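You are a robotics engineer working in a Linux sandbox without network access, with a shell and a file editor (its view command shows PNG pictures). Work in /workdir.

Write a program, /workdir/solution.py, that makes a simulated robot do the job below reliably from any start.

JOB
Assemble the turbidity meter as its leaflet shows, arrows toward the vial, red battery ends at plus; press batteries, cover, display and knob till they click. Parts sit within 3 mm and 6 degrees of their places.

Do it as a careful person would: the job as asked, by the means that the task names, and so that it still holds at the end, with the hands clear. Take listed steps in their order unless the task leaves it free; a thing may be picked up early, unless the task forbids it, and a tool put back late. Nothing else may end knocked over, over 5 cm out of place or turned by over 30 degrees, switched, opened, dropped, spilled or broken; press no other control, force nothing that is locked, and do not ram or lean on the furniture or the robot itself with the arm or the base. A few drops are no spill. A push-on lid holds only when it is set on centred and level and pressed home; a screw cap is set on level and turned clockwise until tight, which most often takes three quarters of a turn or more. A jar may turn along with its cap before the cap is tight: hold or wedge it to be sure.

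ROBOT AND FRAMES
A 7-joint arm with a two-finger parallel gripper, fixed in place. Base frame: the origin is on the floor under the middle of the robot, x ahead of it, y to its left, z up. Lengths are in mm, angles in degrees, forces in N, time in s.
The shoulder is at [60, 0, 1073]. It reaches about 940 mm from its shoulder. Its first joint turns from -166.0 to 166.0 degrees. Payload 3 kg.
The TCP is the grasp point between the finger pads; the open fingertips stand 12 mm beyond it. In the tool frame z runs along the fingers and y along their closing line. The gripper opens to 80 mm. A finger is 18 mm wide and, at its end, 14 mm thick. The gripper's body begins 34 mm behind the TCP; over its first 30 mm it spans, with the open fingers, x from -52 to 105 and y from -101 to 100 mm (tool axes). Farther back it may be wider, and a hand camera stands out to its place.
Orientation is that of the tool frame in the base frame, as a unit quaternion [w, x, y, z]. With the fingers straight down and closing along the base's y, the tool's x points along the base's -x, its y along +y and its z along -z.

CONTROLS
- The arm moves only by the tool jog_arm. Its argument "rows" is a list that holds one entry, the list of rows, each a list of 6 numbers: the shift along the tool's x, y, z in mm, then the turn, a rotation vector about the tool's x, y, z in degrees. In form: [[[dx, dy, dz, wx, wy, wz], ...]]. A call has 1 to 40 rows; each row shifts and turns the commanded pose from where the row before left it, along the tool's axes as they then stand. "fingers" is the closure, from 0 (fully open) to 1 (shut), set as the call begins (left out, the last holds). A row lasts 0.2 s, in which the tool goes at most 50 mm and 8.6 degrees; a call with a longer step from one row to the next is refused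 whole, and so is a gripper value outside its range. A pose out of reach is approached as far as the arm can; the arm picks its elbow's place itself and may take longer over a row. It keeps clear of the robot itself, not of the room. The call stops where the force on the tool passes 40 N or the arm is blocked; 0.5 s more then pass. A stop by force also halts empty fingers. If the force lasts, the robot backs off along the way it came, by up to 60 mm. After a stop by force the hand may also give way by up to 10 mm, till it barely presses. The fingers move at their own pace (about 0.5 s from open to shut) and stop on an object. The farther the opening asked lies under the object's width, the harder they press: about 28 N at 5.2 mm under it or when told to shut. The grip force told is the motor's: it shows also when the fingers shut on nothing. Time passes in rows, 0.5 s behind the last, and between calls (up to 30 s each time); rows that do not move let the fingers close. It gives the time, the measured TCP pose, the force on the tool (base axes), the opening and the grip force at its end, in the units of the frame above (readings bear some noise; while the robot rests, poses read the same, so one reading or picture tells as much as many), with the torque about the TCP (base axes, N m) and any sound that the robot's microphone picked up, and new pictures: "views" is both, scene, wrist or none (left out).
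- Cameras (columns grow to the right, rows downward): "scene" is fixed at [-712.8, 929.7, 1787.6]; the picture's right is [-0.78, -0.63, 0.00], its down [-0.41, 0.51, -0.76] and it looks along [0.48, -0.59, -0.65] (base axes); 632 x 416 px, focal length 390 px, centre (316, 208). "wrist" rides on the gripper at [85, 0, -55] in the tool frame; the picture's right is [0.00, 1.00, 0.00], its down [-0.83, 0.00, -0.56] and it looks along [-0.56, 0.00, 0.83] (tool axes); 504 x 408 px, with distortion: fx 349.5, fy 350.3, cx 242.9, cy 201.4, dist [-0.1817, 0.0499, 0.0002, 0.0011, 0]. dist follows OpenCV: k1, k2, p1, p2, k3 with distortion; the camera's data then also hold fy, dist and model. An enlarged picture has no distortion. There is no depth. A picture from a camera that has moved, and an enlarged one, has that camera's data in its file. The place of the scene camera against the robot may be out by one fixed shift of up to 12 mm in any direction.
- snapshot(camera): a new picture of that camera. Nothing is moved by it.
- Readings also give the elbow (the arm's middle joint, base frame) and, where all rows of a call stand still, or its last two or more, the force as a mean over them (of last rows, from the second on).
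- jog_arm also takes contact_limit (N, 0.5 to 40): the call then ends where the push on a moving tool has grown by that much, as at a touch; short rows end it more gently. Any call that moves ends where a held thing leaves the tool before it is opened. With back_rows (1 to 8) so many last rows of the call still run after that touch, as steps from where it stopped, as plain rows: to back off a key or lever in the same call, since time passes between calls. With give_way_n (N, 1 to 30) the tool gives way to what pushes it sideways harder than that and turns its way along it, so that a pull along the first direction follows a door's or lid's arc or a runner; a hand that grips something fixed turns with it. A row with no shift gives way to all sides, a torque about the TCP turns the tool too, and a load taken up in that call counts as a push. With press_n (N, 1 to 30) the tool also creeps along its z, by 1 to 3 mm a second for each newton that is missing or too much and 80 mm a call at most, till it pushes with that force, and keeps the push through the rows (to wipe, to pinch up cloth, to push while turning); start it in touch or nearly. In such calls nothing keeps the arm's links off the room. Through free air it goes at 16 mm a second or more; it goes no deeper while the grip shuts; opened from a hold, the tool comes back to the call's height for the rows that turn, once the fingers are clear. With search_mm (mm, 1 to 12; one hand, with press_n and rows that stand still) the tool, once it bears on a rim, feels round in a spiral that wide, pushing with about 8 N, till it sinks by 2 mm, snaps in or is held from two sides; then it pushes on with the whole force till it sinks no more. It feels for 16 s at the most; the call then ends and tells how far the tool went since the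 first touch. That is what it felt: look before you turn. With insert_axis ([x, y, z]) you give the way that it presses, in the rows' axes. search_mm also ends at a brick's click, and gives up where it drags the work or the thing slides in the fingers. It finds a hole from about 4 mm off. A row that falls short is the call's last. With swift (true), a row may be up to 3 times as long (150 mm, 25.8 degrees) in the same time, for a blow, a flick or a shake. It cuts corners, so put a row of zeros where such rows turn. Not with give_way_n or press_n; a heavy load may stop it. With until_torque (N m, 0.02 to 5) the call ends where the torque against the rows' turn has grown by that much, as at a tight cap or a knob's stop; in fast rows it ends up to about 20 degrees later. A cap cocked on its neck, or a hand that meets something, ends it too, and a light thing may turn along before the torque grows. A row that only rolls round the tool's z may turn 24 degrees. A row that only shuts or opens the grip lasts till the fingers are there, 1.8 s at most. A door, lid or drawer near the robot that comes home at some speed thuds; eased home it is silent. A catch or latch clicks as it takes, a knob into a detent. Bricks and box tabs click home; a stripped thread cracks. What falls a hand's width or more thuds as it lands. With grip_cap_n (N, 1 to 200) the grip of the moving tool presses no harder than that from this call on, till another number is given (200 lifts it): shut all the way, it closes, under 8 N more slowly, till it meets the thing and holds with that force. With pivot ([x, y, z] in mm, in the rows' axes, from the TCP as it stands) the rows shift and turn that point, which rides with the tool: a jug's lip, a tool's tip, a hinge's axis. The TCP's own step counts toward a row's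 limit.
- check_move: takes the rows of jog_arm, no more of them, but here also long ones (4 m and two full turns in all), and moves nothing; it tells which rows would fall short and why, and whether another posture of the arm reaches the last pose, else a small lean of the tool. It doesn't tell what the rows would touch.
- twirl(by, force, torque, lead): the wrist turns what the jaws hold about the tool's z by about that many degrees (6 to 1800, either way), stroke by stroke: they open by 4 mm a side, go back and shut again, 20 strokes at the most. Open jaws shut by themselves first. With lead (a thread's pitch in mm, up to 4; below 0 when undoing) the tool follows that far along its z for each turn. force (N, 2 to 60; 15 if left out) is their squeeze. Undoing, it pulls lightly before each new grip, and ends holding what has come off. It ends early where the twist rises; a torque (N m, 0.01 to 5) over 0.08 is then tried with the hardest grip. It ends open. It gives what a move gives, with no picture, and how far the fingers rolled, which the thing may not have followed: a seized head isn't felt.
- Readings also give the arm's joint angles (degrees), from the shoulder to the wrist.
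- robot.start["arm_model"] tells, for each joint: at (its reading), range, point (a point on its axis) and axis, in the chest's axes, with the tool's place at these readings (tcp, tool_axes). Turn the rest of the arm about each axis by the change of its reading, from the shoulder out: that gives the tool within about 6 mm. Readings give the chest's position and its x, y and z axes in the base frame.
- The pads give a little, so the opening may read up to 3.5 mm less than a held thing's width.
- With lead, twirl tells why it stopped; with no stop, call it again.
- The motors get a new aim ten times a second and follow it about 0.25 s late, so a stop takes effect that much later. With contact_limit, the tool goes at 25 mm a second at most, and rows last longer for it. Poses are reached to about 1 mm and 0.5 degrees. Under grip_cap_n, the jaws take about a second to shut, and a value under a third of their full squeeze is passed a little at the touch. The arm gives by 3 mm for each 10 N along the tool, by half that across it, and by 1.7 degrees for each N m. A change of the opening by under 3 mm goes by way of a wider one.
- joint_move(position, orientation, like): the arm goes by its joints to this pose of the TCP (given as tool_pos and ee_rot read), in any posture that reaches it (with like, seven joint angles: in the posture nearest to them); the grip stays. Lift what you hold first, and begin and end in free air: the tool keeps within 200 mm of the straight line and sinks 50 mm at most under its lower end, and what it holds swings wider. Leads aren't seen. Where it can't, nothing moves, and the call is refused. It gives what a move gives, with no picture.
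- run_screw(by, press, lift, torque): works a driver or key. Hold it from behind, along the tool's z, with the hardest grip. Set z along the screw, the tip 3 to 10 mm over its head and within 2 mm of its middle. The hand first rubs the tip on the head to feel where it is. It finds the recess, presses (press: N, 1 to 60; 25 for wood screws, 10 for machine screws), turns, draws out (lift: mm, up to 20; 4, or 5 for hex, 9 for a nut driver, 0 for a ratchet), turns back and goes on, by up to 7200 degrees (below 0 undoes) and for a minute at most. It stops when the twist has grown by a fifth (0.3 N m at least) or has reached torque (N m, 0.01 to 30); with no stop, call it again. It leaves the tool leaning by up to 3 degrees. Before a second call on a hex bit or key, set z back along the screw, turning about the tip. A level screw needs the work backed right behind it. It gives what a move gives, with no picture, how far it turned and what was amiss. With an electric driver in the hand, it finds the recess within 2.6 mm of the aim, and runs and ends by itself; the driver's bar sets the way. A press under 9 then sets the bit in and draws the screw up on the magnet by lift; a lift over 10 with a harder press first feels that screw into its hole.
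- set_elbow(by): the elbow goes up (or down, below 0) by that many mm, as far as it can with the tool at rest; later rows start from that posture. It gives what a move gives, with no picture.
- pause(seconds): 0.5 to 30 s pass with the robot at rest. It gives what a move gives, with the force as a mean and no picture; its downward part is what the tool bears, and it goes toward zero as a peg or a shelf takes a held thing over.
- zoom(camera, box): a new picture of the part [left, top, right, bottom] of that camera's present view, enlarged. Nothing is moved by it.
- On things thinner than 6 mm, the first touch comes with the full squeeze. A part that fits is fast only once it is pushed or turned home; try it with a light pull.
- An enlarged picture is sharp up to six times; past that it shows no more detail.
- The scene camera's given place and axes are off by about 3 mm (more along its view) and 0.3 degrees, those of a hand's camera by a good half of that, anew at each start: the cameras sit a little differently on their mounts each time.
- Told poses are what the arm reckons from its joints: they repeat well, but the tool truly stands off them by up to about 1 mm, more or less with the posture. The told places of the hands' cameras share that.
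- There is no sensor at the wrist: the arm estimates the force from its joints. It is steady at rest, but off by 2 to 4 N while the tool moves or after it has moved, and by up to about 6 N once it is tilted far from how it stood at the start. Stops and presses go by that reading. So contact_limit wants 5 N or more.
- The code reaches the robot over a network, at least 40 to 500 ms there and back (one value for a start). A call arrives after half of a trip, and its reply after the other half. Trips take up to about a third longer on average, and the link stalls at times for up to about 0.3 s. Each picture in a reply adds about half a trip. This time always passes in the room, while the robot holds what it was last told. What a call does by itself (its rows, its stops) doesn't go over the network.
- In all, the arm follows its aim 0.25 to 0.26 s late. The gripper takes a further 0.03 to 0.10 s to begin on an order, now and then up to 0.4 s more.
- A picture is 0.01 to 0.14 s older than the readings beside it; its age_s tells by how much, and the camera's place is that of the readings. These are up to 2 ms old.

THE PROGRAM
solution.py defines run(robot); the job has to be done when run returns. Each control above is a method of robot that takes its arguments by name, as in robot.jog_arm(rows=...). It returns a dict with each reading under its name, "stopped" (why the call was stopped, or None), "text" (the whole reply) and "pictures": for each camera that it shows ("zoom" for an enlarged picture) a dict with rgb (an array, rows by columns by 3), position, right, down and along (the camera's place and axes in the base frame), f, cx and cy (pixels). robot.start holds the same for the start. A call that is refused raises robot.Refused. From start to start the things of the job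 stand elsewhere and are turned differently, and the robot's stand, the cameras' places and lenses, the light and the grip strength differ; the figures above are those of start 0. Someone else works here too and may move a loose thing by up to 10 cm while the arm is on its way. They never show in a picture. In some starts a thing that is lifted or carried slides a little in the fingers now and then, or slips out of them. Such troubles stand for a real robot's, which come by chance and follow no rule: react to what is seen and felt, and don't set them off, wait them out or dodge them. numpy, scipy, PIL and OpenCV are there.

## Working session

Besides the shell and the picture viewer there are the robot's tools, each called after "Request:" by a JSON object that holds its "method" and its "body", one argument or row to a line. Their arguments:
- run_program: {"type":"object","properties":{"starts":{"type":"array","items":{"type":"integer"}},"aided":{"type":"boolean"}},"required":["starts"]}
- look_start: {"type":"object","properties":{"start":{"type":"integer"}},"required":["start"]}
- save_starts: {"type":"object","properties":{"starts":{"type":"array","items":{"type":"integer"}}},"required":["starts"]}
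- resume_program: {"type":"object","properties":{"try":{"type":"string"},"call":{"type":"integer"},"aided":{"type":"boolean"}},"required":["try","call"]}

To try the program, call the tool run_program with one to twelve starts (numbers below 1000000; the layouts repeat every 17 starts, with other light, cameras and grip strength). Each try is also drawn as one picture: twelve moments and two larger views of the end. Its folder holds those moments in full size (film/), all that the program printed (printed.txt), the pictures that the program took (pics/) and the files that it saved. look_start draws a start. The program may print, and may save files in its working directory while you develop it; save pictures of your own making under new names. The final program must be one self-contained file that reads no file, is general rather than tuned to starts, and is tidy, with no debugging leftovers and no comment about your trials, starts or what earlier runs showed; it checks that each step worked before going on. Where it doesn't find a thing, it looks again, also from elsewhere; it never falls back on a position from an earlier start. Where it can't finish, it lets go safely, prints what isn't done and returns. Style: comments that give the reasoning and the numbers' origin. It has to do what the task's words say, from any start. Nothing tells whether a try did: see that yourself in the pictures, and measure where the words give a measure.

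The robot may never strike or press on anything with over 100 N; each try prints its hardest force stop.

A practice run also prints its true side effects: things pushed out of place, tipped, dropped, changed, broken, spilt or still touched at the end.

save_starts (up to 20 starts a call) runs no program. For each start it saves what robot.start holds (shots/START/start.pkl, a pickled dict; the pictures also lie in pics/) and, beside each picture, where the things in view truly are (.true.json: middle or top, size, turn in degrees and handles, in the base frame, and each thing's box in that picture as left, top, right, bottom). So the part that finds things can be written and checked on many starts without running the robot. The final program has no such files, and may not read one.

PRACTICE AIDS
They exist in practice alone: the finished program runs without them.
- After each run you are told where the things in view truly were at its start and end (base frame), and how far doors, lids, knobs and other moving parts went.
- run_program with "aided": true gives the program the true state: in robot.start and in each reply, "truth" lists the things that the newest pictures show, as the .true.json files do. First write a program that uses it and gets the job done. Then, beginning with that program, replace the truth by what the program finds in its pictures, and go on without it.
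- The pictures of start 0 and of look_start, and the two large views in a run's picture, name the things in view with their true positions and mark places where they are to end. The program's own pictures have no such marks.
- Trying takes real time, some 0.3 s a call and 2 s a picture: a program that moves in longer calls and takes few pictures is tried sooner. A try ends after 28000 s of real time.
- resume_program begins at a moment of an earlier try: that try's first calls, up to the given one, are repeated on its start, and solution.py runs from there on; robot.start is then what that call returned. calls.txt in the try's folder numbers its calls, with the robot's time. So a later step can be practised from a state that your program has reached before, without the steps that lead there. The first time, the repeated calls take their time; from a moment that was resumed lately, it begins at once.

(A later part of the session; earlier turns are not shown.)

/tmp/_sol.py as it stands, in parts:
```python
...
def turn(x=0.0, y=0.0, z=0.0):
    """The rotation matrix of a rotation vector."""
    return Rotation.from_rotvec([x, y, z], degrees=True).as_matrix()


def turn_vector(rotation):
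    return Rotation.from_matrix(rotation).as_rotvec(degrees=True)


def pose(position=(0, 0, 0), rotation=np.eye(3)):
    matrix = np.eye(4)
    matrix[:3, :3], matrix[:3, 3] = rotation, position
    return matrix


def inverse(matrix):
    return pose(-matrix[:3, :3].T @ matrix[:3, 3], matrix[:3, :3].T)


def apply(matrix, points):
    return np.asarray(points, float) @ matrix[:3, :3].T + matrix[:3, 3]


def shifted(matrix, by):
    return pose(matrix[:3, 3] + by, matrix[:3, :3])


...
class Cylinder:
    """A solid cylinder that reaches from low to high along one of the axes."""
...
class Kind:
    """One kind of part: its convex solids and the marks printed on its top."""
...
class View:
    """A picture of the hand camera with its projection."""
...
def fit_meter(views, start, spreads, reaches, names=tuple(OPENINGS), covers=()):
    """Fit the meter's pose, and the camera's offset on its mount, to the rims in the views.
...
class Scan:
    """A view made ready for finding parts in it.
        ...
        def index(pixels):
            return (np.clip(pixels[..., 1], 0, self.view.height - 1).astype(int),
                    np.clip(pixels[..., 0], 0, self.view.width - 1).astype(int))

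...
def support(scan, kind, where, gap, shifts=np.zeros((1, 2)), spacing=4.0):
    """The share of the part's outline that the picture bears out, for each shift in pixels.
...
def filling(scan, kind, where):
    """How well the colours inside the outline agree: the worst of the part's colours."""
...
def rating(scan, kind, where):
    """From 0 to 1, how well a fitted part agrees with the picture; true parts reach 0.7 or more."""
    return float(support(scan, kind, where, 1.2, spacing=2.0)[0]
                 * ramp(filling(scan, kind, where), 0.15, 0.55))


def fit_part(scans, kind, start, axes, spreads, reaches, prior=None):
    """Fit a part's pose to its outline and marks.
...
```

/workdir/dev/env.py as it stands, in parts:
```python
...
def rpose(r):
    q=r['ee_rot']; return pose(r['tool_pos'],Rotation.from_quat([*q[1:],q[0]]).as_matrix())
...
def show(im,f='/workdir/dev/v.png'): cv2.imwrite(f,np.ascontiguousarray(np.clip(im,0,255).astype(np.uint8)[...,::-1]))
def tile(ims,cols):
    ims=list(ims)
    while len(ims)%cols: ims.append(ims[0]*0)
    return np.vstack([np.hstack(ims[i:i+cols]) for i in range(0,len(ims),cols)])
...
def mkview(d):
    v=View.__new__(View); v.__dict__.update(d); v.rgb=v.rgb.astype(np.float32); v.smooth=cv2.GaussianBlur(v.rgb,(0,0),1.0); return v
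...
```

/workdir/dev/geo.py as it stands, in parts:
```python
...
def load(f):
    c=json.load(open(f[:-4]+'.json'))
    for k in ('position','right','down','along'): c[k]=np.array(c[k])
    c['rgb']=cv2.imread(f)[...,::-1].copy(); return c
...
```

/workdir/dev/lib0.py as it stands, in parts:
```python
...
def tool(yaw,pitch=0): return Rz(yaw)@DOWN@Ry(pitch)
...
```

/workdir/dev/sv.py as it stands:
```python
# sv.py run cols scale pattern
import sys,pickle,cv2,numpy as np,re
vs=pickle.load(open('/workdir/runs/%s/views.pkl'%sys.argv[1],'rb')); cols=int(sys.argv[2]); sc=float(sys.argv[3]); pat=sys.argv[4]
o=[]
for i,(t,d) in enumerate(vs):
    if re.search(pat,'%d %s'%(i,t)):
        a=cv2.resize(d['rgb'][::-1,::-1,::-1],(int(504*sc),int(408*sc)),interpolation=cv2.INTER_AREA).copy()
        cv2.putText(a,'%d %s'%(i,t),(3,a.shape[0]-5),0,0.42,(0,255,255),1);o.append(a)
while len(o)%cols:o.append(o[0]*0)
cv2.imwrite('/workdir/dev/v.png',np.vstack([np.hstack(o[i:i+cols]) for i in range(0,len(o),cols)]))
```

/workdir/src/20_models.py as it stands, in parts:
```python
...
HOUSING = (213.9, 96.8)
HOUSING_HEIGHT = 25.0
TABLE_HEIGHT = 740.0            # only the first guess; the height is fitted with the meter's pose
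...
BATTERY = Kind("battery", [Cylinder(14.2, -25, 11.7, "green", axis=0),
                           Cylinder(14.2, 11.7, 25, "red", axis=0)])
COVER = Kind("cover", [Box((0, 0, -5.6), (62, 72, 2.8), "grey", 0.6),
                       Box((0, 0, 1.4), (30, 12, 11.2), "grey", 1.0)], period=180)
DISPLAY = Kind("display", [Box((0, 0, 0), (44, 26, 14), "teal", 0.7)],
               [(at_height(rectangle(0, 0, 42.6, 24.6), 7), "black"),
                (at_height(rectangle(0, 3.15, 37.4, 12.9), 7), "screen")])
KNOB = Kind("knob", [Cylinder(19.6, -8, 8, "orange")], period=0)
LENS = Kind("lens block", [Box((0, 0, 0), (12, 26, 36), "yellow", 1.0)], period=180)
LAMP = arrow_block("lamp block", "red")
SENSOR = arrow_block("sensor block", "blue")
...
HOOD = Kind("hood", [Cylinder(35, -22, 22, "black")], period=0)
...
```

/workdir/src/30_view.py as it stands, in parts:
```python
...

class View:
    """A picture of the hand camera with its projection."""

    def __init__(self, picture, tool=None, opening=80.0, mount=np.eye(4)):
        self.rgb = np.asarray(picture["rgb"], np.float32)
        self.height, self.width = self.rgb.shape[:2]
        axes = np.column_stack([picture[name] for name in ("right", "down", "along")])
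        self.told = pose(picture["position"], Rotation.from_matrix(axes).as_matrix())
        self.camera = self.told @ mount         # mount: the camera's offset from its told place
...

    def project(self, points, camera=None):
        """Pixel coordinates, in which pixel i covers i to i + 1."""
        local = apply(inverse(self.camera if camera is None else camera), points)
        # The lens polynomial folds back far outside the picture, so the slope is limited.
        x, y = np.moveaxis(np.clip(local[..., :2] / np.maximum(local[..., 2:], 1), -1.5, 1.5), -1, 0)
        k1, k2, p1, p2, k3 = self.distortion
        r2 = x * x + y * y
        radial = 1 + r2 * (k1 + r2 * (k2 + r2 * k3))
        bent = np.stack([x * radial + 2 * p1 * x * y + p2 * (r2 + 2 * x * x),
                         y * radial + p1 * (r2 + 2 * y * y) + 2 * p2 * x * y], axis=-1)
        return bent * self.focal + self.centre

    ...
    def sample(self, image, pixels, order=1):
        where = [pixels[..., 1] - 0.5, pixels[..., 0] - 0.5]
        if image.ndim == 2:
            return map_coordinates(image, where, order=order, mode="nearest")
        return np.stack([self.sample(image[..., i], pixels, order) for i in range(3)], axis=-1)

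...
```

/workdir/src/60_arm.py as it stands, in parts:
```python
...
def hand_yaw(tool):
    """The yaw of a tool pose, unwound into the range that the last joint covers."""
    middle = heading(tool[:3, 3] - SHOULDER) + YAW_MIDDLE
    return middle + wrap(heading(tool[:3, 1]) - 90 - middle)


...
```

View /workdir/dev/v.png

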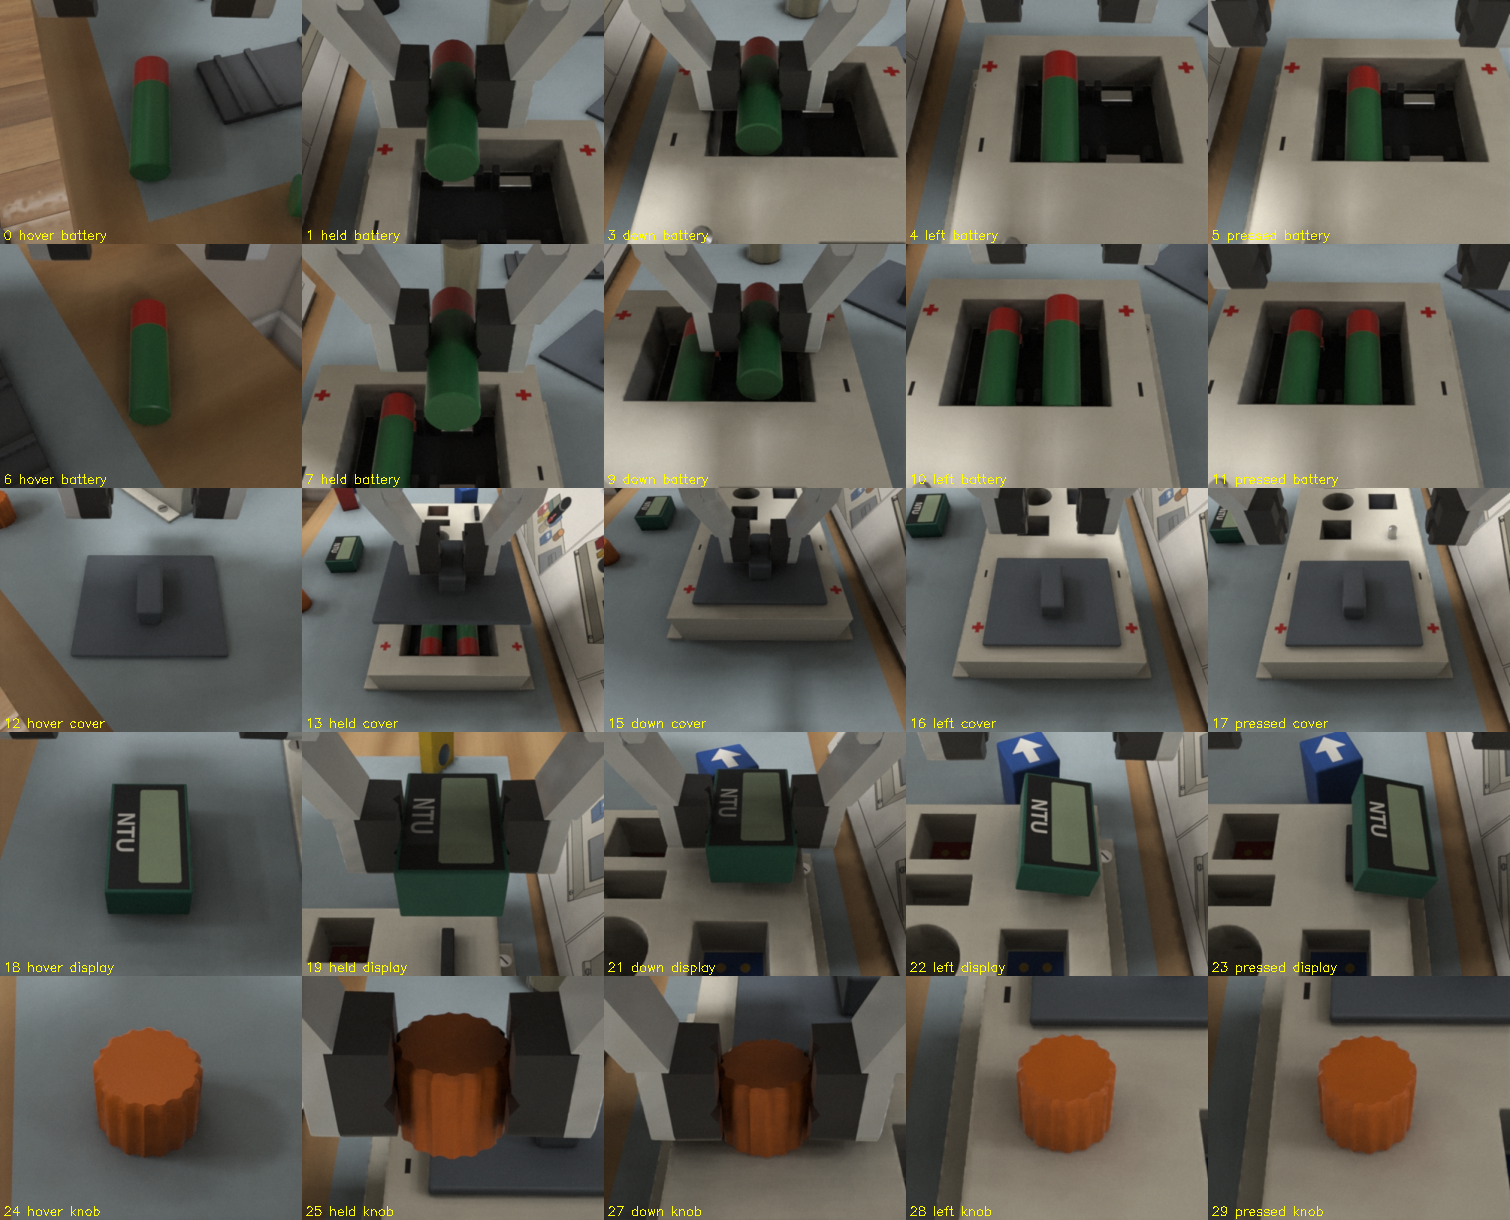

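```bash
cd /workdir; cat > dev/t.py <<'E'
from env import *
vs=pickle.load(open('/workdir/runs/011_start1/views.pkl','rb'))
M,white,mount=pickle.load(open('/workdir/runs/011_start1/M.pkl','rb'))
print('mount',mount[:3,3],turn_vector(mount[:3,:3]))
C=pose((85,0,-55),Rotation.from_matrix(np.array([[0,1,0],[-.83,0,-.56],[-.56,0,.83]]).T).as_matrix())
for t,d in vs:
    if t.startswith(('heldwide','hover')):
        r=inverse(d['tool'])@d['told']
        print(t[:14].ljust(14),int(hand_yaw(d['tool'])),r[:3,3],turn_vector(r[:3,:3]@C[:3,:3].T) if 'wide' in t else '', 'world',d['told'][:3,3]-apply(d['tool'],C[:3,3]))
print(open('/workdir/runs/011_start1/pics/000_wrist.json').read()[:900])
st=pickle.load(open('/workdir/shots/1/start.pkl','rb')); print(st['tool_pos'],st['ee_rot'],{k:v for k,v in st['pictures']['wrist'].items() if k!='rgb'})
E
python dev/t.py
```

```text
mount [-0.63 -0.34 -3.52] [-0.2   0.09 -0.16]
hover battery  118 [ 85.64  -1.77 -54.61]  world [ 1.86  0.27 -0.38]
heldwide batte -44 [ 84.04   1.65 -54.25] [-0.08 -0.19  0.02] world [ 1.84  0.49 -0.74]
hover battery  14 [ 83.24  -0.16 -54.18]  world [ 1.74  0.29 -0.82]
heldwide batte -44 [ 84.15   2.23 -54.14] [-0.05 -0.28  0.3 ] world [ 2.18  0.99 -0.85]
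hover cover    91 [ 84.66  -2.03 -54.14]  world [ 2.01  0.41 -0.86]
heldwide cover 134 [ 85.81  -1.49 -54.26] [ 0.12 -0.17 -0.03] world [ 1.62  0.48 -0.74]
hover display  139 [ 86.16  -1.49 -54.22]  world [ 1.85  0.37 -0.78]
heldwide displ 135 [ 86.21  -1.38 -54.37] [ 0.09 -0.13  0.05] world [ 1.83  0.12 -0.63]
hover knob     130 [ 85.78  -1.67 -54.5 ]  world [ 1.78  0.48 -0.49]
heldwide knob  -44 [ 84.     1.73 -54.19] [-0.08 -0.25  0.08] world [ 1.92  0.52 -0.82]
hover lens blo 191 [ 86.97  -0.13 -54.34]  world [ 1.91  0.51 -0.65]
heldwide lens  135 [ 86.3   -1.55 -53.82] [ 0.08 -0.28  0.04] world [ 2.02  0.18 -1.18]
hover lamp blo 67 [ 84.02  -1.61 -54.5 ]  world [ 1.86  0.3  -0.5 ]
heldwide lamp  -45 [ 84.19   1.61 -53.73] [-0.05 -0.34  0.01] world [ 1.72  0.57 -1.26]
hover sensor b 69 [ 83.83  -1.71 -54.6 ]  world [ 2.01  0.48 -0.4 ]
heldwide senso 135 [ 86.41  -1.63 -54.48] [ 0.01 -0.24  0.04] world [ 2.15  0.17 -0.51]
hover sensor b 191 [ 86.79  -0.03 -54.39]  world [ 1.74  0.39 -0.6 ]
heldwide senso -44 [ 84.28   1.78 -54.43] [-0.02 -0.16  0.01] world [ 1.77  0.75 -0.56]
hover vial     144 [ 86.3   -1.47 -54.4 ]  world [ 1.91  0.46 -0.6 ]
heldwide vial  135 [ 86.59  -1.4  -54.46] [ 0.13 -0.12 -0.03] world [ 2.11 -0.14 -0.54]
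hover hood     124 [ 86.13  -1.86 -53.94]  world [ 2.17  0.14 -1.04]
heldwide hood  135 [ 86.13  -1.56 -54.22] [ 0.1  -0.26  0.05] world [ 1.9   0.31 -0.78]
{"position": [21.0, 463.7, 1107.2], "right": [-0.0001, 1.0, -0.0002], "down": [0.8262, 0.0002, 0.5633], "along": [0.5633, -0.0001, -0.8262], "f": 349.5, "cx": 242.9, "cy": 201.4, "fy": 350.3, "dist": [-0.1817, 0.0499, 0.0002, 0.0011, 0], "model": "radial", "age_s": 0.042}
[103.9, 463.4, 1053.4] [0.0, 0.0, 1.0, 0.0] {'position': array([  21. ,  463.7, 1107.2]), 'right': array([-0.,  1., -0.]), 'down': array([0.83, 0.  , 0.56]), 'along': array([ 0.56, -0.  , -0.83]), 'f': 349.5, 'cx': 242.9, 'cy': 201.4, 'fy': 350.3, 'dist': array([-0.18,  0.05,  0.  ,  0.  ,  0.  ]), 'model': 'radial', 'age_s': 0.042}
```

```bash
cd /workdir; cat > dev/t.py <<'E'
from env import *
for s in (0,3,4,7,10):
    M,ds=pickle.load(open('/workdir/runs/010_start%d/cal.pkl'%s,'rb'))
    vs=[mkview(d) for d in ds]
    A=np.vstack([np.c_[v.tool[:3,:3],np.eye(3)] for v in vs]); b=np.concatenate([v.told[:3,3]-v.tool[:3,3] for v in vs])
    x=np.linalg.lstsq(A,b,rcond=None)[0]; print(s,'m',x[:3],'w',x[3:],'res',np.std(A@x-b).round(2))
    w=np.mean([v.told[:3,3]-apply(v.tool,(85,0,-55)) for v in vs],0); print('   w nominal',w)
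    for v in vs: v.camera=shifted(v.told,-w)
    M2,mount,e,n=fit_meter(vs[:6],M,(10,10,10,5,2,.2),(6,3,1.5,.8))
    print('   M',M2[:3,3],'mount',mount[:3,3],turn_vector(mount[:3,:3]),round(e,3),n)
    M2,mount,e,n=fit_meter(vs[:6],M,(10,10,10,5,.01,.2),(6,3,1.5,.8))
    print('   M',M2[:3,3],'mount',mount[:3,3],turn_vector(mount[:3,:3]),round(e,3),n)
for s in range(17):
    st=pickle.load(open('/workdir/shots/%d/start.pkl'%s,'rb')); v=View(st['pictures']['wrist'],rpose(st))
    r=inverse(v.tool)@v.told; print(s,r[:3,3],turn_vector(r[:3,:3]).round(2),v.focal,v.centre)
E
python dev/t.py; cat runs/011_start1/pics/0*_zoom.json | head -c 700
```

```text
0 m [ 84.96   0.03 -54.88] w [-0.77  1.51 -0.56] res 0.16
   w nominal [-0.77  1.53 -0.68]
   M [571.64 516.28 765.73] mount [-0.43 -1.69 -2.12] [-0.12  0.1   0.24] 0.069 2411
   M [571.7  516.2  763.93] mount [-0. -0. -0.] [ 0.57 -0.02  0.21] 0.193 2356
3 m [ 85.12   0.11 -54.38] w [-1.13 -1.4  -0.11] res 0.14
   w nominal [-1.24 -1.33 -0.71]
   M [768.56  11.82 765.52] mount [-0.43  0.99 -2.86] [-0.17 -0.08  0.19] 0.118 2412
   M [768.52  11.79 762.36] mount [-0. -0. -0.] [ 0.05 -0.2   0.24] 0.161 2217
4 m [ 85.18   0.03 -54.75] w [ 1.18  1.58 -0.48] res 0.16
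   w nominal [ 1.08  1.5  -0.72]
   M [465.36 551.36 764.96] mount [ 1.72  0.74 -2.61] [ 0.08 -0.03  0.15] 0.085 2385
   M [465.27 551.31 762.24] mount [ 0. -0. -0.] [0.29 0.43 0.17] 0.195 2214
7 m [ 85.07   0.01 -55.12] w [-0.74 -1.33 -0.8 ] res 0.13
   w nominal [-0.77 -1.35 -0.67]
   M [501.   515.62 765.64] mount [-1.38 -1.68  1.26] [-0.06  0.02 -0.1 ] 0.08 2411
   M [500.99 515.55 766.98] mount [-0. -0.  0.] [ 0.17 -0.34 -0.09] 0.131 2410
10 m [ 85.03  -0.03 -54.39] w [ 1.53 -1.23 -0.1 ] res 0.16
   w nominal [ 1.5  -1.28 -0.71]
   M [536.22 410.58 765.89] mount [-0.36 -0.35 -3.54] [ 0.14 -0.09  0.1 ] 0.098 2401
   M [536.23 410.55 762.  ] mount [-0. -0. -0.] [ 0.88 -0.18  0.04] 0.168 2061
0 [ 85.7   1.3 -54.2] [-26.84 -26.86  87.11] [349.5 350.3] [242.9 201.4]
1 [ 82.9   0.3 -53.8] [-26.85 -26.86  87.05] [349.5 350.3] [242.9 201.4]
2 [ 84.9    1.97 -54.  ] [-26.78 -26.78  87.09] [349.5 350.3] [242.9 201.4]
3 [ 86.4  -1.3 -54.1] [-26.85 -26.73  87.14] [349.5 350.3] [242.9 201.4]
4 [ 84.3   1.6 -54.5] [-26.8  -26.82  87.07] [349.5 350.3] [242.9 201.4]
5 [ 83.1   0.2 -54.2] [-26.92 -26.89  87.03] [349.5 350.3] [242.9 201.4]
6 [ 86.1  -1.7 -54.2] [-26.79 -26.76  87.01] [349.5 350.3] [242.9 201.4]
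7 [ 85.99  -1.44 -54.3 ] [-26.7  -26.92  87.01] [349.5 350.3] [242.9 201.4]
8 [ 86.9   0.7 -54.1] [-26.74 -26.9   87.04] [349.5 350.3] [242.9 201.4]
9 [ 86.3    1.34 -54.3 ] [-26.85 -26.89  86.98] [349.5 350.3] [242.9 201.4]
10 [ 83.3   -1.42 -54.3 ] [-26.78 -26.91  87.15] [349.5 350.3] [242.9 201.4]
11 [ 83.4   0.2 -54.3] [-26.83 -26.78  87.13] [349.5 350.3] [242.9 201.4]
12 [ 84.7  -1.6 -54.2] [-26.84 -26.82  87.  ] [349.5 350.3] [242.9 201.4]
13 [ 82.7  -0.6 -54.1] [-26.84 -26.81  87.06] [349.5 350.3] [242.9 201.4]
14 [ 86.9    0.43 -54.  ] [-26.82 -26.75  87.12] [349.5 350.3] [242.9 201.4]
15 [ 86.9   -1.76 -54.32] [-26.8  -26.68  87.07] [349.5 350.3] [242.9 201.4]
16 [ 84.5  -1.5 -54.2] [-26.82 -26.87  87.14] [349.5 350.3] [242.9 201.4]
{"position": [93.6, 336.5, 1273.1], "right": [-0.9952, 0.0979, -0.0026], "down": [0.0821, 0.8492, 0.5217], "along": [0.0533, 0.519, -0.8531], "f": 710.1, "cx": 566.9, "cy": 391.4, "age_s": 0.043}{"position": [340.8, 422.0, 942.2], "right": [-0.7069, 0.7073, -0.001], "down": [0.5854, 0.5858, 0.5604], "along": [0.397, 0.3955, -0.8282], "f": 374.6, "cx": 253.4, "cy": 248.9, "age_s": 0.033}{"position": [330.9, 530.7, 941.8], "right": [0.5711, 0.8209, 0.0045], "down": [0.6754, -0.473, 0.5658], "along": [0.4666, -0.32, -0.8246], "f": 438.2, "cx": 215.6, "cy": 287.9, "age_s": 0.047}{"position": [449.2, 412.1, 942.3], "right": [-0.8205, -0.5716, -0.0054], "down": [-0.4746, 0.6761, 0.5635], "along": 
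```

```bash
cd /workdir; grep -E "^(48|76|97|296) " runs/011_start1/log.txt | sed 's/.*chest axes[^;]*;//' ; grep -o "'name': '[a-z ]*', 'centre': \[[^]]*\], 'size': \[[^]]*\]" runs/011_start1/log.txt | sed 's/.centre.*\],//' | sort -u; python dev/sv.py 011_start1 4 0.75 '(hover|held|down|left) (lens|vial|hood)|(held|down) (lamp|sensor)'
```

```text
 heard: snap
 heard: snap
 heard: snap ; stopped in row 3: the force on the tool changed by as much as was asked; the commanded pose now lies on the row's line, as far along as the tool got
 heard: thud
'name': 'battery cover',  'size': [62.0, 72.0, 14.0]
'name': 'display module',  'size': [44.0, 26.0, 14.0]
'name': 'green battery',  'size': [50.0, 14.0, 15.0]
'name': 'lamp block',  'size': [22.0, 22.0, 36.0]
'name': 'lens block',  'size': [12.0, 26.0, 36.0]
'name': 'light hood',  'size': [35.0, 35.0, 44.0]
'name': 'sealed sample vial',  'size': [25.0, 25.0, 58.0]
'name': 'sensor block',  'size': [22.0, 22.0, 36.0]
'name': 'zero knob',  'size': [20.0, 20.0, 16.0]
```

View /workdir/dev/v.png

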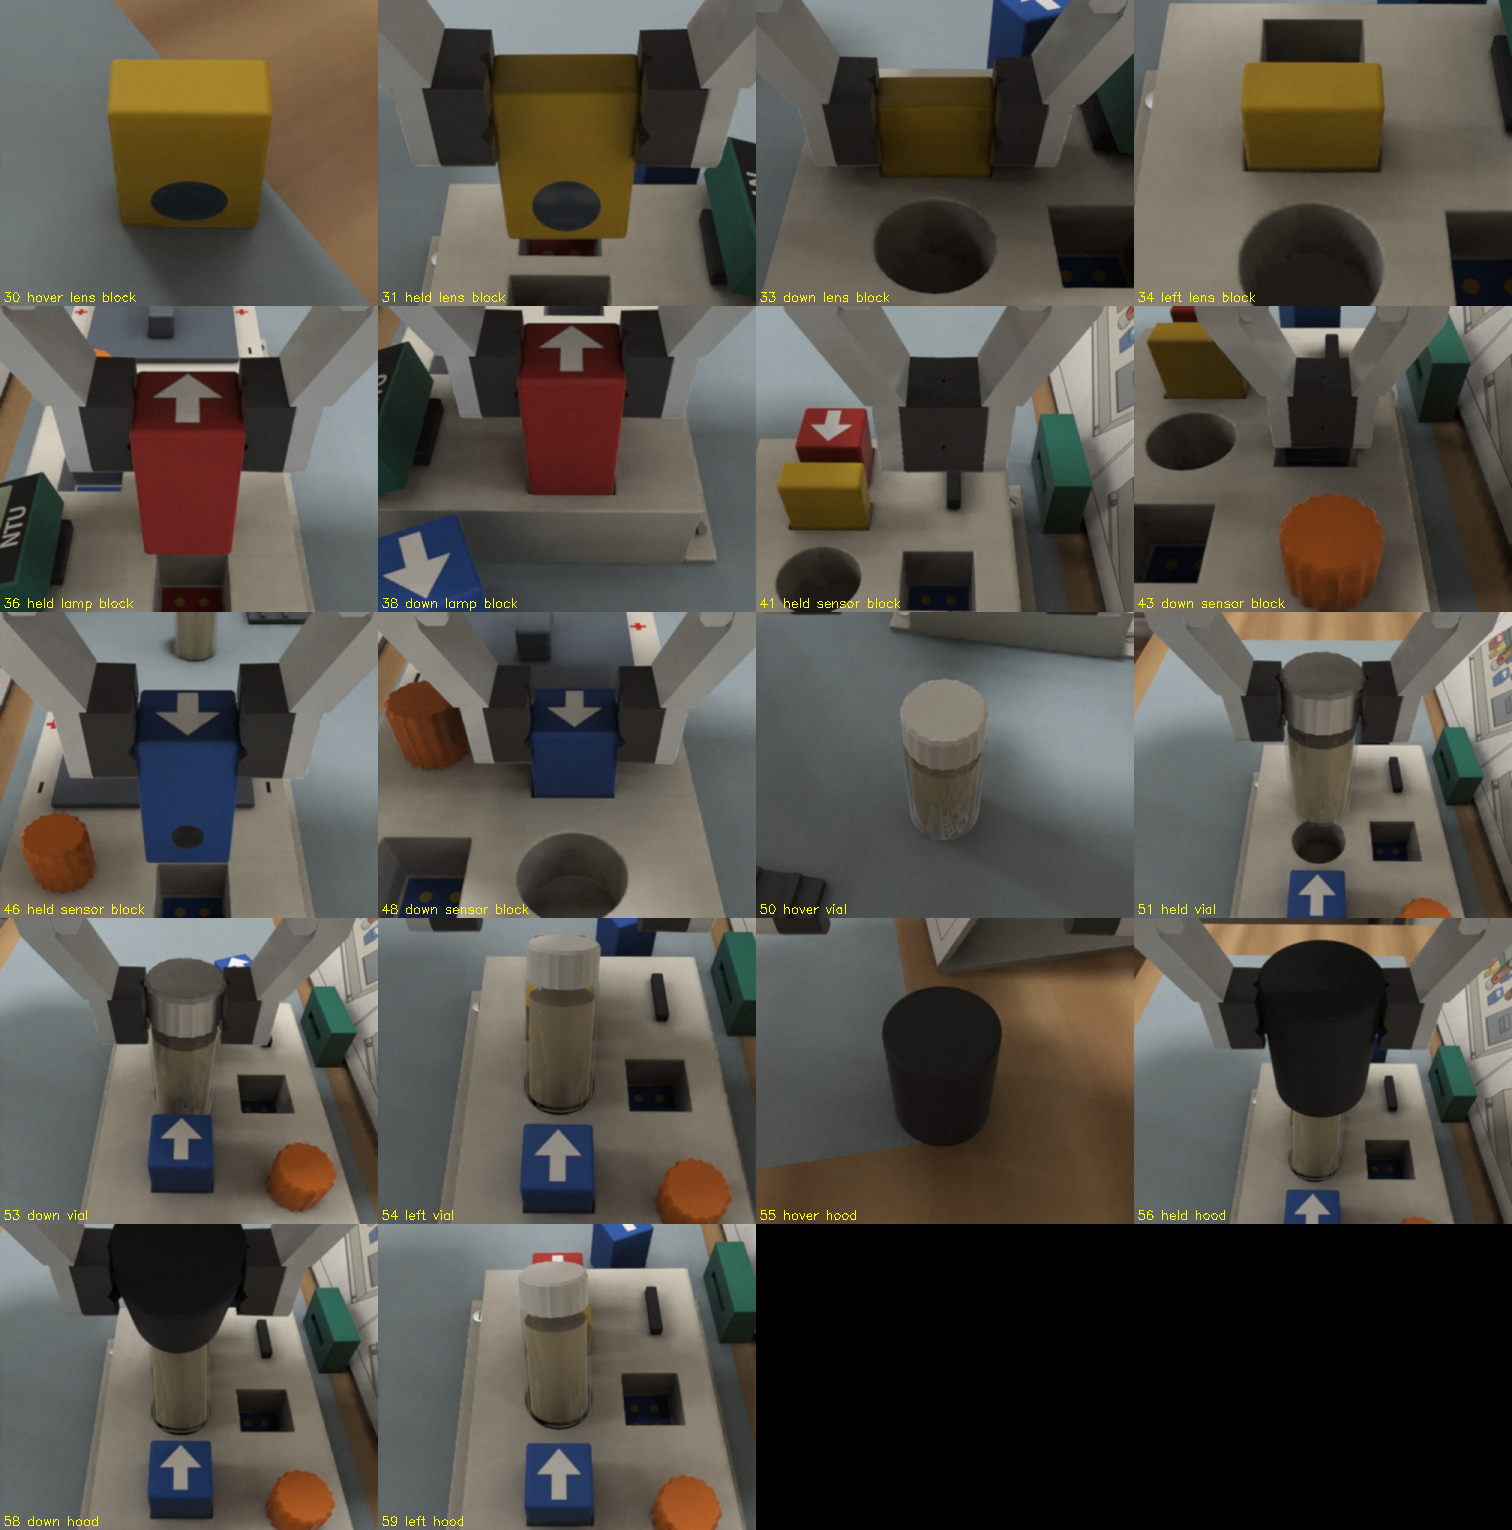

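```bash
cd /workdir; cat > dev/t.py <<'E'
from env import *
vs=pickle.load(open('/workdir/runs/011_start1/views.pkl','rb'))
ims=[]
for i in (50,51,54):
    a=vs[i][1]['rgb'][::-1,::-1].astype(np.float32)[20:310,150:350]
    a=(a-30)*1.7
    ims.append(cv2.resize(a,None,fx=2.5,fy=2.5,interpolation=cv2.INTER_CUBIC))
show(np.hstack(ims))
E
python dev/t.py
```

```text
(no output)
```

View /workdir/dev/v.png

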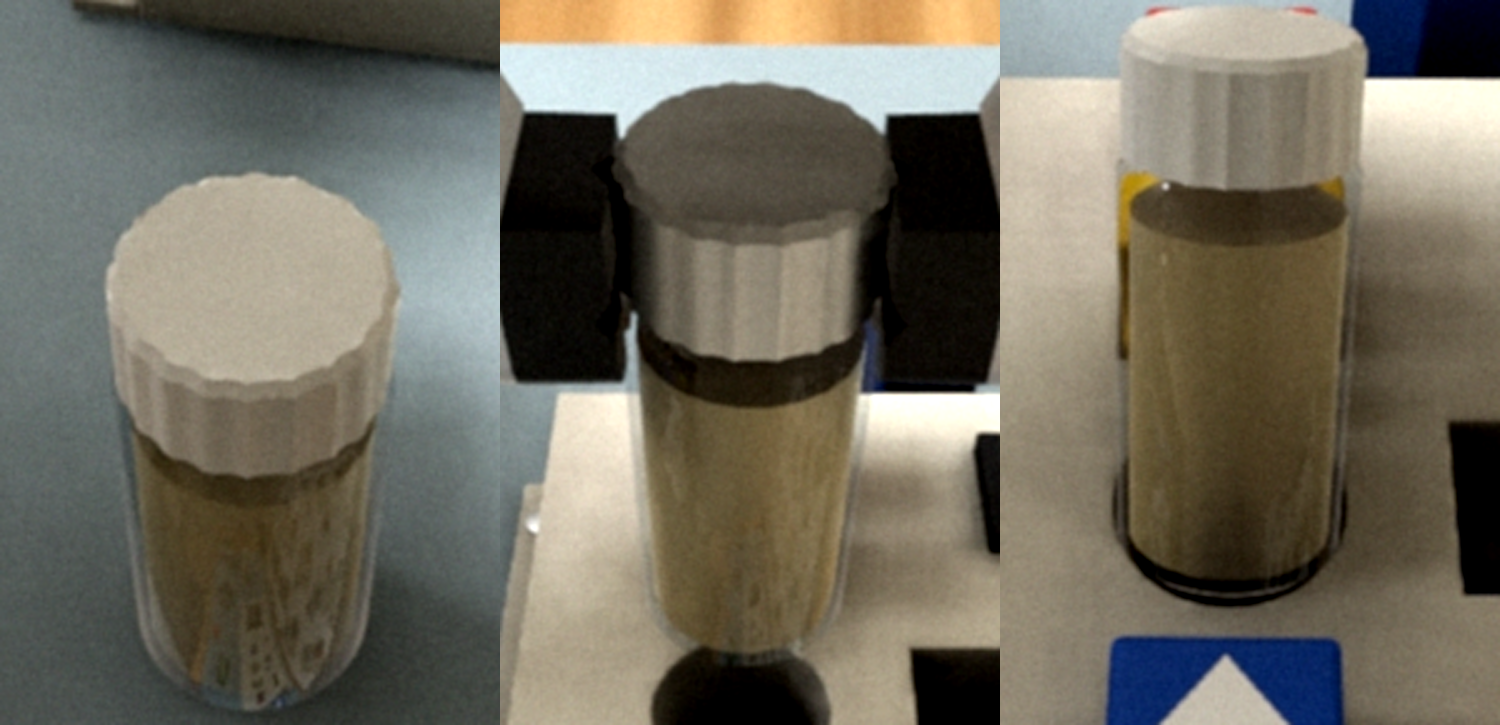

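```bash
cd /workdir; python - <<'E'
import re
s=open('src/30_view.py').read()
old=s[s.index('class View:'):s.index('    def project(')]
new='''def told_pose(picture):
    axes = np.column_stack([picture[name] for name in ("right", "down", "along")])
    return pose(picture["position"], Rotation.from_matrix(axes).as_matrix())


class Mount:
    """How the hand camera truly stands, given the place that a picture tells.

    The told place has two errors. One stays the same in the base frame; as the camera rides on
    the hand, it shows when told places are compared with tool poses at several turns of the hand.
    The other is the camera's offset on its mount, which only pictures can show.
    """

    def __init__(self, tools, tolds):
        rough = tools[0][:3, :3].T @ tolds[0][:3, :3]
        terms = np.vstack([np.c_[tool[:3, :3], np.eye(3)] for tool in tools])
        gaps = np.vstack([np.c_[told[:3, 3] - tool[:3, 3],
                                turn_vector(told[:3, :3] @ (tool[:3, :3] @ rough).T)]
                          for tool, told in zip(tools, tolds)])
        # What the poses leave open is put down to the hand, not to the base frame.
        terms, gaps = np.vstack([terms, 0.1 * np.eye(6)[3:]]), np.vstack([gaps, np.zeros((3, 2))])
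        (place, tilt), (self.shift, self.tilt) = np.linalg.lstsq(terms, gaps, rcond=None)[0].reshape(
            2, 3, 2).transpose(0, 2, 1)
        self.on_tool = pose(place, turn(*tilt) @ rough)
        self.offset = np.eye(4)

    def tool(self, told):
        steady = pose(told[:3, 3] - self.shift, turn(*-self.tilt) @ told[:3, :3])
        return steady @ inverse(self.on_tool)

    def camera(self, tool):
        return tool @ self.on_tool @ self.offset


class View:
    """A picture of the hand camera with its projection."""

    def __init__(self, picture, mount, opening):
        self.rgb = np.asarray(picture["rgb"], np.float32)
        self.height, self.width = self.rgb.shape[:2]
        self.smooth = cv2.GaussianBlur(self.rgb, (0, 0), 1.0)
        self.focal = np.array([picture["f"], picture.get("fy", picture["f"])], float)
        self.centre = np.array([picture["cx"], picture["cy"]], float)
        self.distortion = np.array(picture.get("dist", np.zeros(5)), float)
        self.told, self.opening = told_pose(picture), opening
        self.place(mount)

    def place(self, mount):
        self.tool = mount.tool(self.told)
        self.camera = mount.camera(self.tool)

'''
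open('src/30_view.py','w').write(s.replace(old,new))
s=open('src/20_models.py').read().replace('HOUSING_HEIGHT = 25.0','HOUSING_HEIGHT = 26.0')
open('src/20_models.py','w').write(s)
E
cat > dev/t.py <<'E'
from env import *
vs=pickle.load(open('/workdir/runs/011_start1/views.pkl','rb'))
M,white,off=pickle.load(open('/workdir/runs/011_start1/M.pkl','rb'))
V=[mkview(d) for t,d in vs]
mt=Mount([v.tool for v in V],[v.told for v in V]); print(mt.shift,mt.tilt,mt.on_tool[:3,3])
mt.offset=off
for v in V:
    t=v.tool; v.place(mt)
M=shifted(M,-mt.shift); print(M[:3,3])
pickle.dump((M,white,[(t,dict(v.__dict__,smooth=None)) for (t,_),v in zip(vs,V)]),open('/workdir/dev/e11.pkl','wb'))
for i,kind,depth in ((1,BATTERY,10.5),(7,BATTERY,10.5),(13,COVER,5),(19,DISPLAY,11),(25,KNOB,12),(31,LENS,14),(36,LAMP,14),(46,SENSOR,14),(56,HOOD,18)):
    v=V[i]
    R=M[:3,:3] if kind is not SENSOR else M[:3,:3]@turn(z=180)
    H=pose(apply(v.tool,[0,0,kind.size[2]/2-depth+12]),R)
    sc=Scan(v,white)
    H2=fit_part([sc],kind,H,v.tool[:3,:3],(3,1.5,3,1,3,1),(4,3,1.5,1))
    print(kind.name,apply(inverse(v.tool),H2[:3,3])-apply(inverse(v.tool),H[:3,3]),turn_vector(v.tool[:3,:3].T@H2[:3,:3]@H[:3,:3].T@v.tool[:3,:3]),round(rating(sc,kind,H2),2),round(support(sc,kind,H2,1.2)[0],2),H2[:3,3])
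E
python dev/t.py
```

```text
[1.93 0.39 1.27] [ 0.02 -0.06 -0.03] [ 85.11   0.07 -53.  ]
[394.6  480.65 763.66]
battery [ 1.2  -0.19 -0.19] [-0.01  1.52  0.12] 0.71 0.67 [453.2  443.27 800.71]
battery [ 2.76 -0.23  0.26] [-0.01  1.32 -0.15] 0.72 0.75 [433.48 425.56 801.18]
cover [-1.07 -0.1   1.02] [-0.21 -0.62  0.01] 0.78 0.78 [443.63 434.41 811.17]
display [-1.01 -0.31 -0.18] [-0.14  0.77  0.34] 0.9 0.98 [359.44 558.16 817.31]
knob [-2.66 -0.23  1.32] [0.04 0.41 0.  ] 0.79 0.8 [424.91 491.93 815.61]
lens block [-1.12 -0.29  0.75] [ 0.28  0.22 -0.25] 1.0 1.0 [340.23 517.86 809.05]
lamp block [ 1.11 -0.15  0.79] [-0.1   0.68 -0.  ] 0.98 0.95 [322.03 534.99 808.61]
sensor block [-2.85 -0.13  5.87] [-0.31  4.47  0.07] 0.95 0.92 [388.18 468.94 804.99]
hood [-3.39  0.04  0.15] [ 0.16 -5.    0.01] 0.97 0.96 [357.76 501.75 835.53]
```

```bash
cd /workdir; python - <<'E'
s=open('src/30_view.py').read()
old=s[s.index('    def __init__(self, tools, tolds):'):s.index('    def tool(self, told):')]
new='''    def __init__(self, tools, tolds):
        drawn = pose(CAMERA_PLACE, tools[0][:3, :3].T @ tolds[0][:3, :3])
        terms = np.vstack([np.c_[tool[:3, :3], np.eye(3)] for tool in tools])
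        gaps = np.vstack([np.c_[told[:3, 3] - (tool @ drawn)[:3, 3],
                                turn_vector(told[:3, :3] @ (tool @ drawn)[:3, :3].T)]
                          for tool, told in zip(tools, tolds)])
        # What the poses leave open stays as the robot's description has it.
        terms, gaps = np.vstack([terms, 0.5 * np.eye(6)[:3]]), np.vstack([gaps, np.zeros((3, 2))])
        errors = np.linalg.lstsq(terms, gaps, rcond=None)[0]
        self.on_tool = pose(CAMERA_PLACE + errors[:3, 0], turn(*errors[:3, 1]) @ drawn[:3, :3])
        self.shift, self.tilt = errors[3:].T
        self.offset = np.eye(4)

'''
s=s.replace(old,new).replace('''

def told_pose(''','''
CAMERA_PLACE = np.array([85.0, 0.0, -55.0])     # in the tool frame, from the robot's description


def told_pose(''')
open('src/30_view.py','w').write(s)
E
sed -i 's/^for i,kind,depth in.*/for i,kind,depth in []:/' dev/t.py; python dev/t.py
cat > dev/t.py <<'E'
from env import *
M,white,vs=pickle.load(open('/workdir/dev/e11.pkl','rb'))
V=[mkview(d) for t,d in vs]
# measure the vial: for each ring, radius and height that give the strongest edge
def ring(v,T,r,z,a0,a1):
    e=apply(inverse(T),v.camera[:3,3]); h=np.arctan2(e[1],e[0])
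    a=h+np.radians(np.linspace(a0,a1,60)); p=np.c_[r*np.cos(a),r*np.sin(a),np.full(60,z)]
    return v.project(apply(T,p))
def grad(v):
    return np.sqrt(sum(cv2.Sobel(v.smooth,cv2.CV_32F,*d,ksize=3)**2 for d in((1,0),(0,1))).sum(2))/8
v=V[50]; g=grad(v)
best=max((v.sample(g,ring(v,pose((x,y,769)),r,29,0,360)).mean(),x,y,r) for x in np.arange(520,523,.2) for y in np.arange(329.5,332.5,.2) for r in np.arange(11,12.8,.1)); print(best)
T=pose((best[1],best[2],769))
TH=pose(apply(V[51].tool,apply(inverse(pose((523.7,332,792.2),V[50].tool[:3,:3])),T[:3,3])))
for v,T in((V[50],T),(V[51],TH)):
    g=grad(v)
    for r in (best[3],11.25):
        zs=np.arange(-32,31,.25); pr=np.array([v.sample(g,ring(v,T,r,z,-50,50)).mean() for z in zs])
        print(round(r,2),[(z,round(float(p),1)) for z,p,a,b in zip(zs[1:],pr[1:],pr,pr[2:]) if p>a and p>b and p>1.2])
    rs=np.arange(9,14,.05); 
    for sgn in(1,-1):
        pr=[]
        for r in rs:
            e=apply(inverse(T),v.camera[:3,3]); al=np.degrees(np.arccos(r/np.hypot(*e[:2])))
            pr.append(np.mean([v.sample(g,ring(v,T,r,z,sgn*al,sgn*al)[:1])[0] for z in np.arange(-24,6,1.)]))
        pr=np.array(pr); print('side',[(round(z,2),round(float(p),1)) for z,p,a,b in zip(rs[1:],pr[1:],pr,pr[2:]) if p>a and p>b and p>.7])
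# knob
v=V[24]; sc=Scan(v,white); 
for d in (18.6,19,19.3,19.6,20):
    K=Kind('k',[Cylinder(d,-8,8,'orange')],period=0)
    P=fit_part([sc],K,pose((321,366,748)),np.eye(3),(4,4,3,.1,.1,1),(4,2,1,1)); print(d,P[:3,3],support(sc,K,P,1.2)[0],filling(sc,K,P))
for i,K,c,y in ((0,BATTERY,(468.5,197,747.1),118),(12,COVER,(419,305,747),-88),(18,DISPLAY,(291,430,747),-41),(30,LENS,(214,687,758),11),(35,LAMP,(188,491,758),68),(45,SENSOR,(145,517,758),12),(55,HOOD,(644,340,762),0)):
    sc=Scan(V[i],white); P=fit_part([sc],K,pose(c,turn(z=y)),np.eye(3),(4,4,3,.1,.1,3),(4,2,1,1)); print(K.name,P[:3,3]-c,support(sc,K,P,1.2)[0].round(2),round(float(filling(sc,K,P)),2))
E
python dev/t.py
```

```text
[ 1.93  0.39 -0.67] [ 0.02 -0.06  0.01] [ 85.11   0.07 -54.94]
[394.6  480.65 765.6 ]
(np.float32(11.048745), np.float64(521.0000000000002), np.float64(331.4999999999999), np.float64(11.2))
11.2 [(np.float64(-28.75), 4.5), (np.float64(-26.25), 4.2), (np.float64(-25.0), 4.2), (np.float64(-23.0), 4.0), (np.float64(-20.75), 3.8), (np.float64(-16.75), 2.5), (np.float64(-13.0), 2.8), (np.float64(-10.25), 2.4), (np.float64(-8.25), 2.2), (np.float64(-6.5), 2.2), (np.float64(-4.25), 1.8), (np.float64(-1.0), 1.8), (np.float64(-0.25), 1.8), (np.float64(1.75), 1.8), (np.float64(3.0), 1.9), (np.float64(7.5), 1.7), (np.float64(10.25), 5.1), (np.float64(15.0), 15.3), (np.float64(17.25), 1.9), (np.float64(20.25), 1.8), (np.float64(21.5), 1.8), (np.float64(24.0), 2.0), (np.float64(26.5), 5.9), (np.float64(29.0), 12.1)]
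11.25 [(np.float64(-28.5), 4.5), (np.float64(-26.25), 4.2), (np.float64(-24.75), 4.2), (np.float64(-23.0), 4.0), (np.float64(-20.75), 3.8), (np.float64(-16.75), 2.5), (np.float64(-12.75), 2.8), (np.float64(-10.0), 2.4), (np.float64(-8.0), 2.2), (np.float64(-6.5), 2.2), (np.float64(-4.0), 1.8), (np.float64(-1.0), 1.8), (np.float64(-0.25), 1.8), (np.float64(1.75), 1.8), (np.float64(3.0), 1.9), (np.float64(7.5), 1.7), (np.float64(10.5), 5.1), (np.float64(15.25), 15.4), (np.float64(20.5), 1.8), (np.float64(24.0), 2.0), (np.float64(26.5), 5.8), (np.float64(29.25), 12.2)]
side [(np.float64(9.65), 4.0), (np.float64(10.8), 6.4), (np.float64(11.5), 3.9), (np.float64(12.2), 4.1), (np.float64(13.0), 5.0)]
side [(np.float64(9.45), 3.1), (np.float64(10.5), 5.4), (np.float64(11.25), 4.2), (np.float64(12.0), 6.5), (np.float64(12.8), 4.5), (np.float64(13.75), 1.0)]
11.2 [(np.float64(-30.0), 7.9), (np.float64(-27.0), 8.4), (np.float64(-21.75), 2.1), (np.float64(-17.75), 2.7), (np.float64(-11.75), 2.2), (np.float64(-7.0), 2.4), (np.float64(-5.25), 2.5), (np.float64(-3.25), 2.2), (np.float64(-0.75), 2.2), (np.float64(1.0), 2.2), (np.float64(2.0), 2.1), (np.float64(4.5), 2.5), (np.float64(6.5), 2.8), (np.float64(11.5), 7.8), (np.float64(17.0), 13.3), (np.float64(22.0), 3.5), (np.float64(23.25), 3.3), (np.float64(24.25), 3.4), (np.float64(25.5), 3.4), (np.float64(27.75), 5.7), (np.float64(28.75), 6.4), (np.float64(30.25), 4.0)]
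11.25 [(np.float64(-29.75), 7.9), (np.float64(-27.0), 8.4), (np.float64(-21.75), 2.2), (np.float64(-17.5), 2.7), (np.float64(-14.25), 2.3), (np.float64(-11.75), 2.2), (np.float64(-7.0), 2.4), (np.float64(-5.25), 2.5), (np.float64(-3.25), 2.3), (np.float64(-0.75), 2.3), (np.float64(1.0), 2.3), (np.float64(2.0), 2.2), (np.float64(4.5), 2.6), (np.float64(6.75), 2.9), (np.float64(11.25), 7.9), (np.float64(17.0), 13.4), (np.float64(22.0), 3.5), (np.float64(23.25), 3.3), (np.float64(24.25), 3.4), (np.float64(25.5), 3.4), (np.float64(27.75), 5.7), (np.float64(28.75), 6.4), (np.float64(30.5), 4.0)]
side [(np.float64(9.05), 2.6), (np.float64(10.15), 3.2), (np.float64(12.9), 11.5)]
side [(np.float64(9.5), 18.5), (np.float64(10.95), 9.4), (np.float64(12.3), 2.2), (np.float64(12.55), 2.2), (np.float64(13.25), 2.0)]
18.6 [322.38 364.1  750.51] 1.0 0.94724756
19 [321.59 364.84 749.  ] 0.9904109107123481 0.94598967
19.3 [321.08 365.35 748.03] 0.9926664564344618 0.9417041
19.6 [320.74 365.91 747.12] 0.9490494198269315 0.9341213
20 [320.21 366.46 746.08] 0.9381977717081705 0.9228854
battery [-0.18  0.64 -1.45] 0.93 0.91
cover [ 0.48 -2.53  2.74] 1.0 1.0
display [ 0.64 -0.46  1.04] 1.0 0.88
lens block [0.22 0.65 0.8 ] 0.96 0.89
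lamp block [-0.05 -0.9   0.66] 1.0 0.94
sensor block [0.58 0.16 0.74] 1.0 0.87
hood [-0.07 -0.6  -0.54] 1.0 1.0
```

```bash
cd /workdir; cat > dev/t.py <<'E'
from env import *
ims=[]
for i in (0,6,9):
    d='/workdir/runs/%s_start%d/'%('005' if i<9 else '006',i)
    ims+=[pickle.load(open(d+'o%d.pkl'%k,'rb'))['pictures']['wrist']['rgb'][::-1,::-1] for k in range(4)]
show(cv2.resize(tile(ims,4),None,fx=.7,fy=.7,interpolation=cv2.INTER_AREA))
E
python dev/t.py
```

```text
(no output)
```

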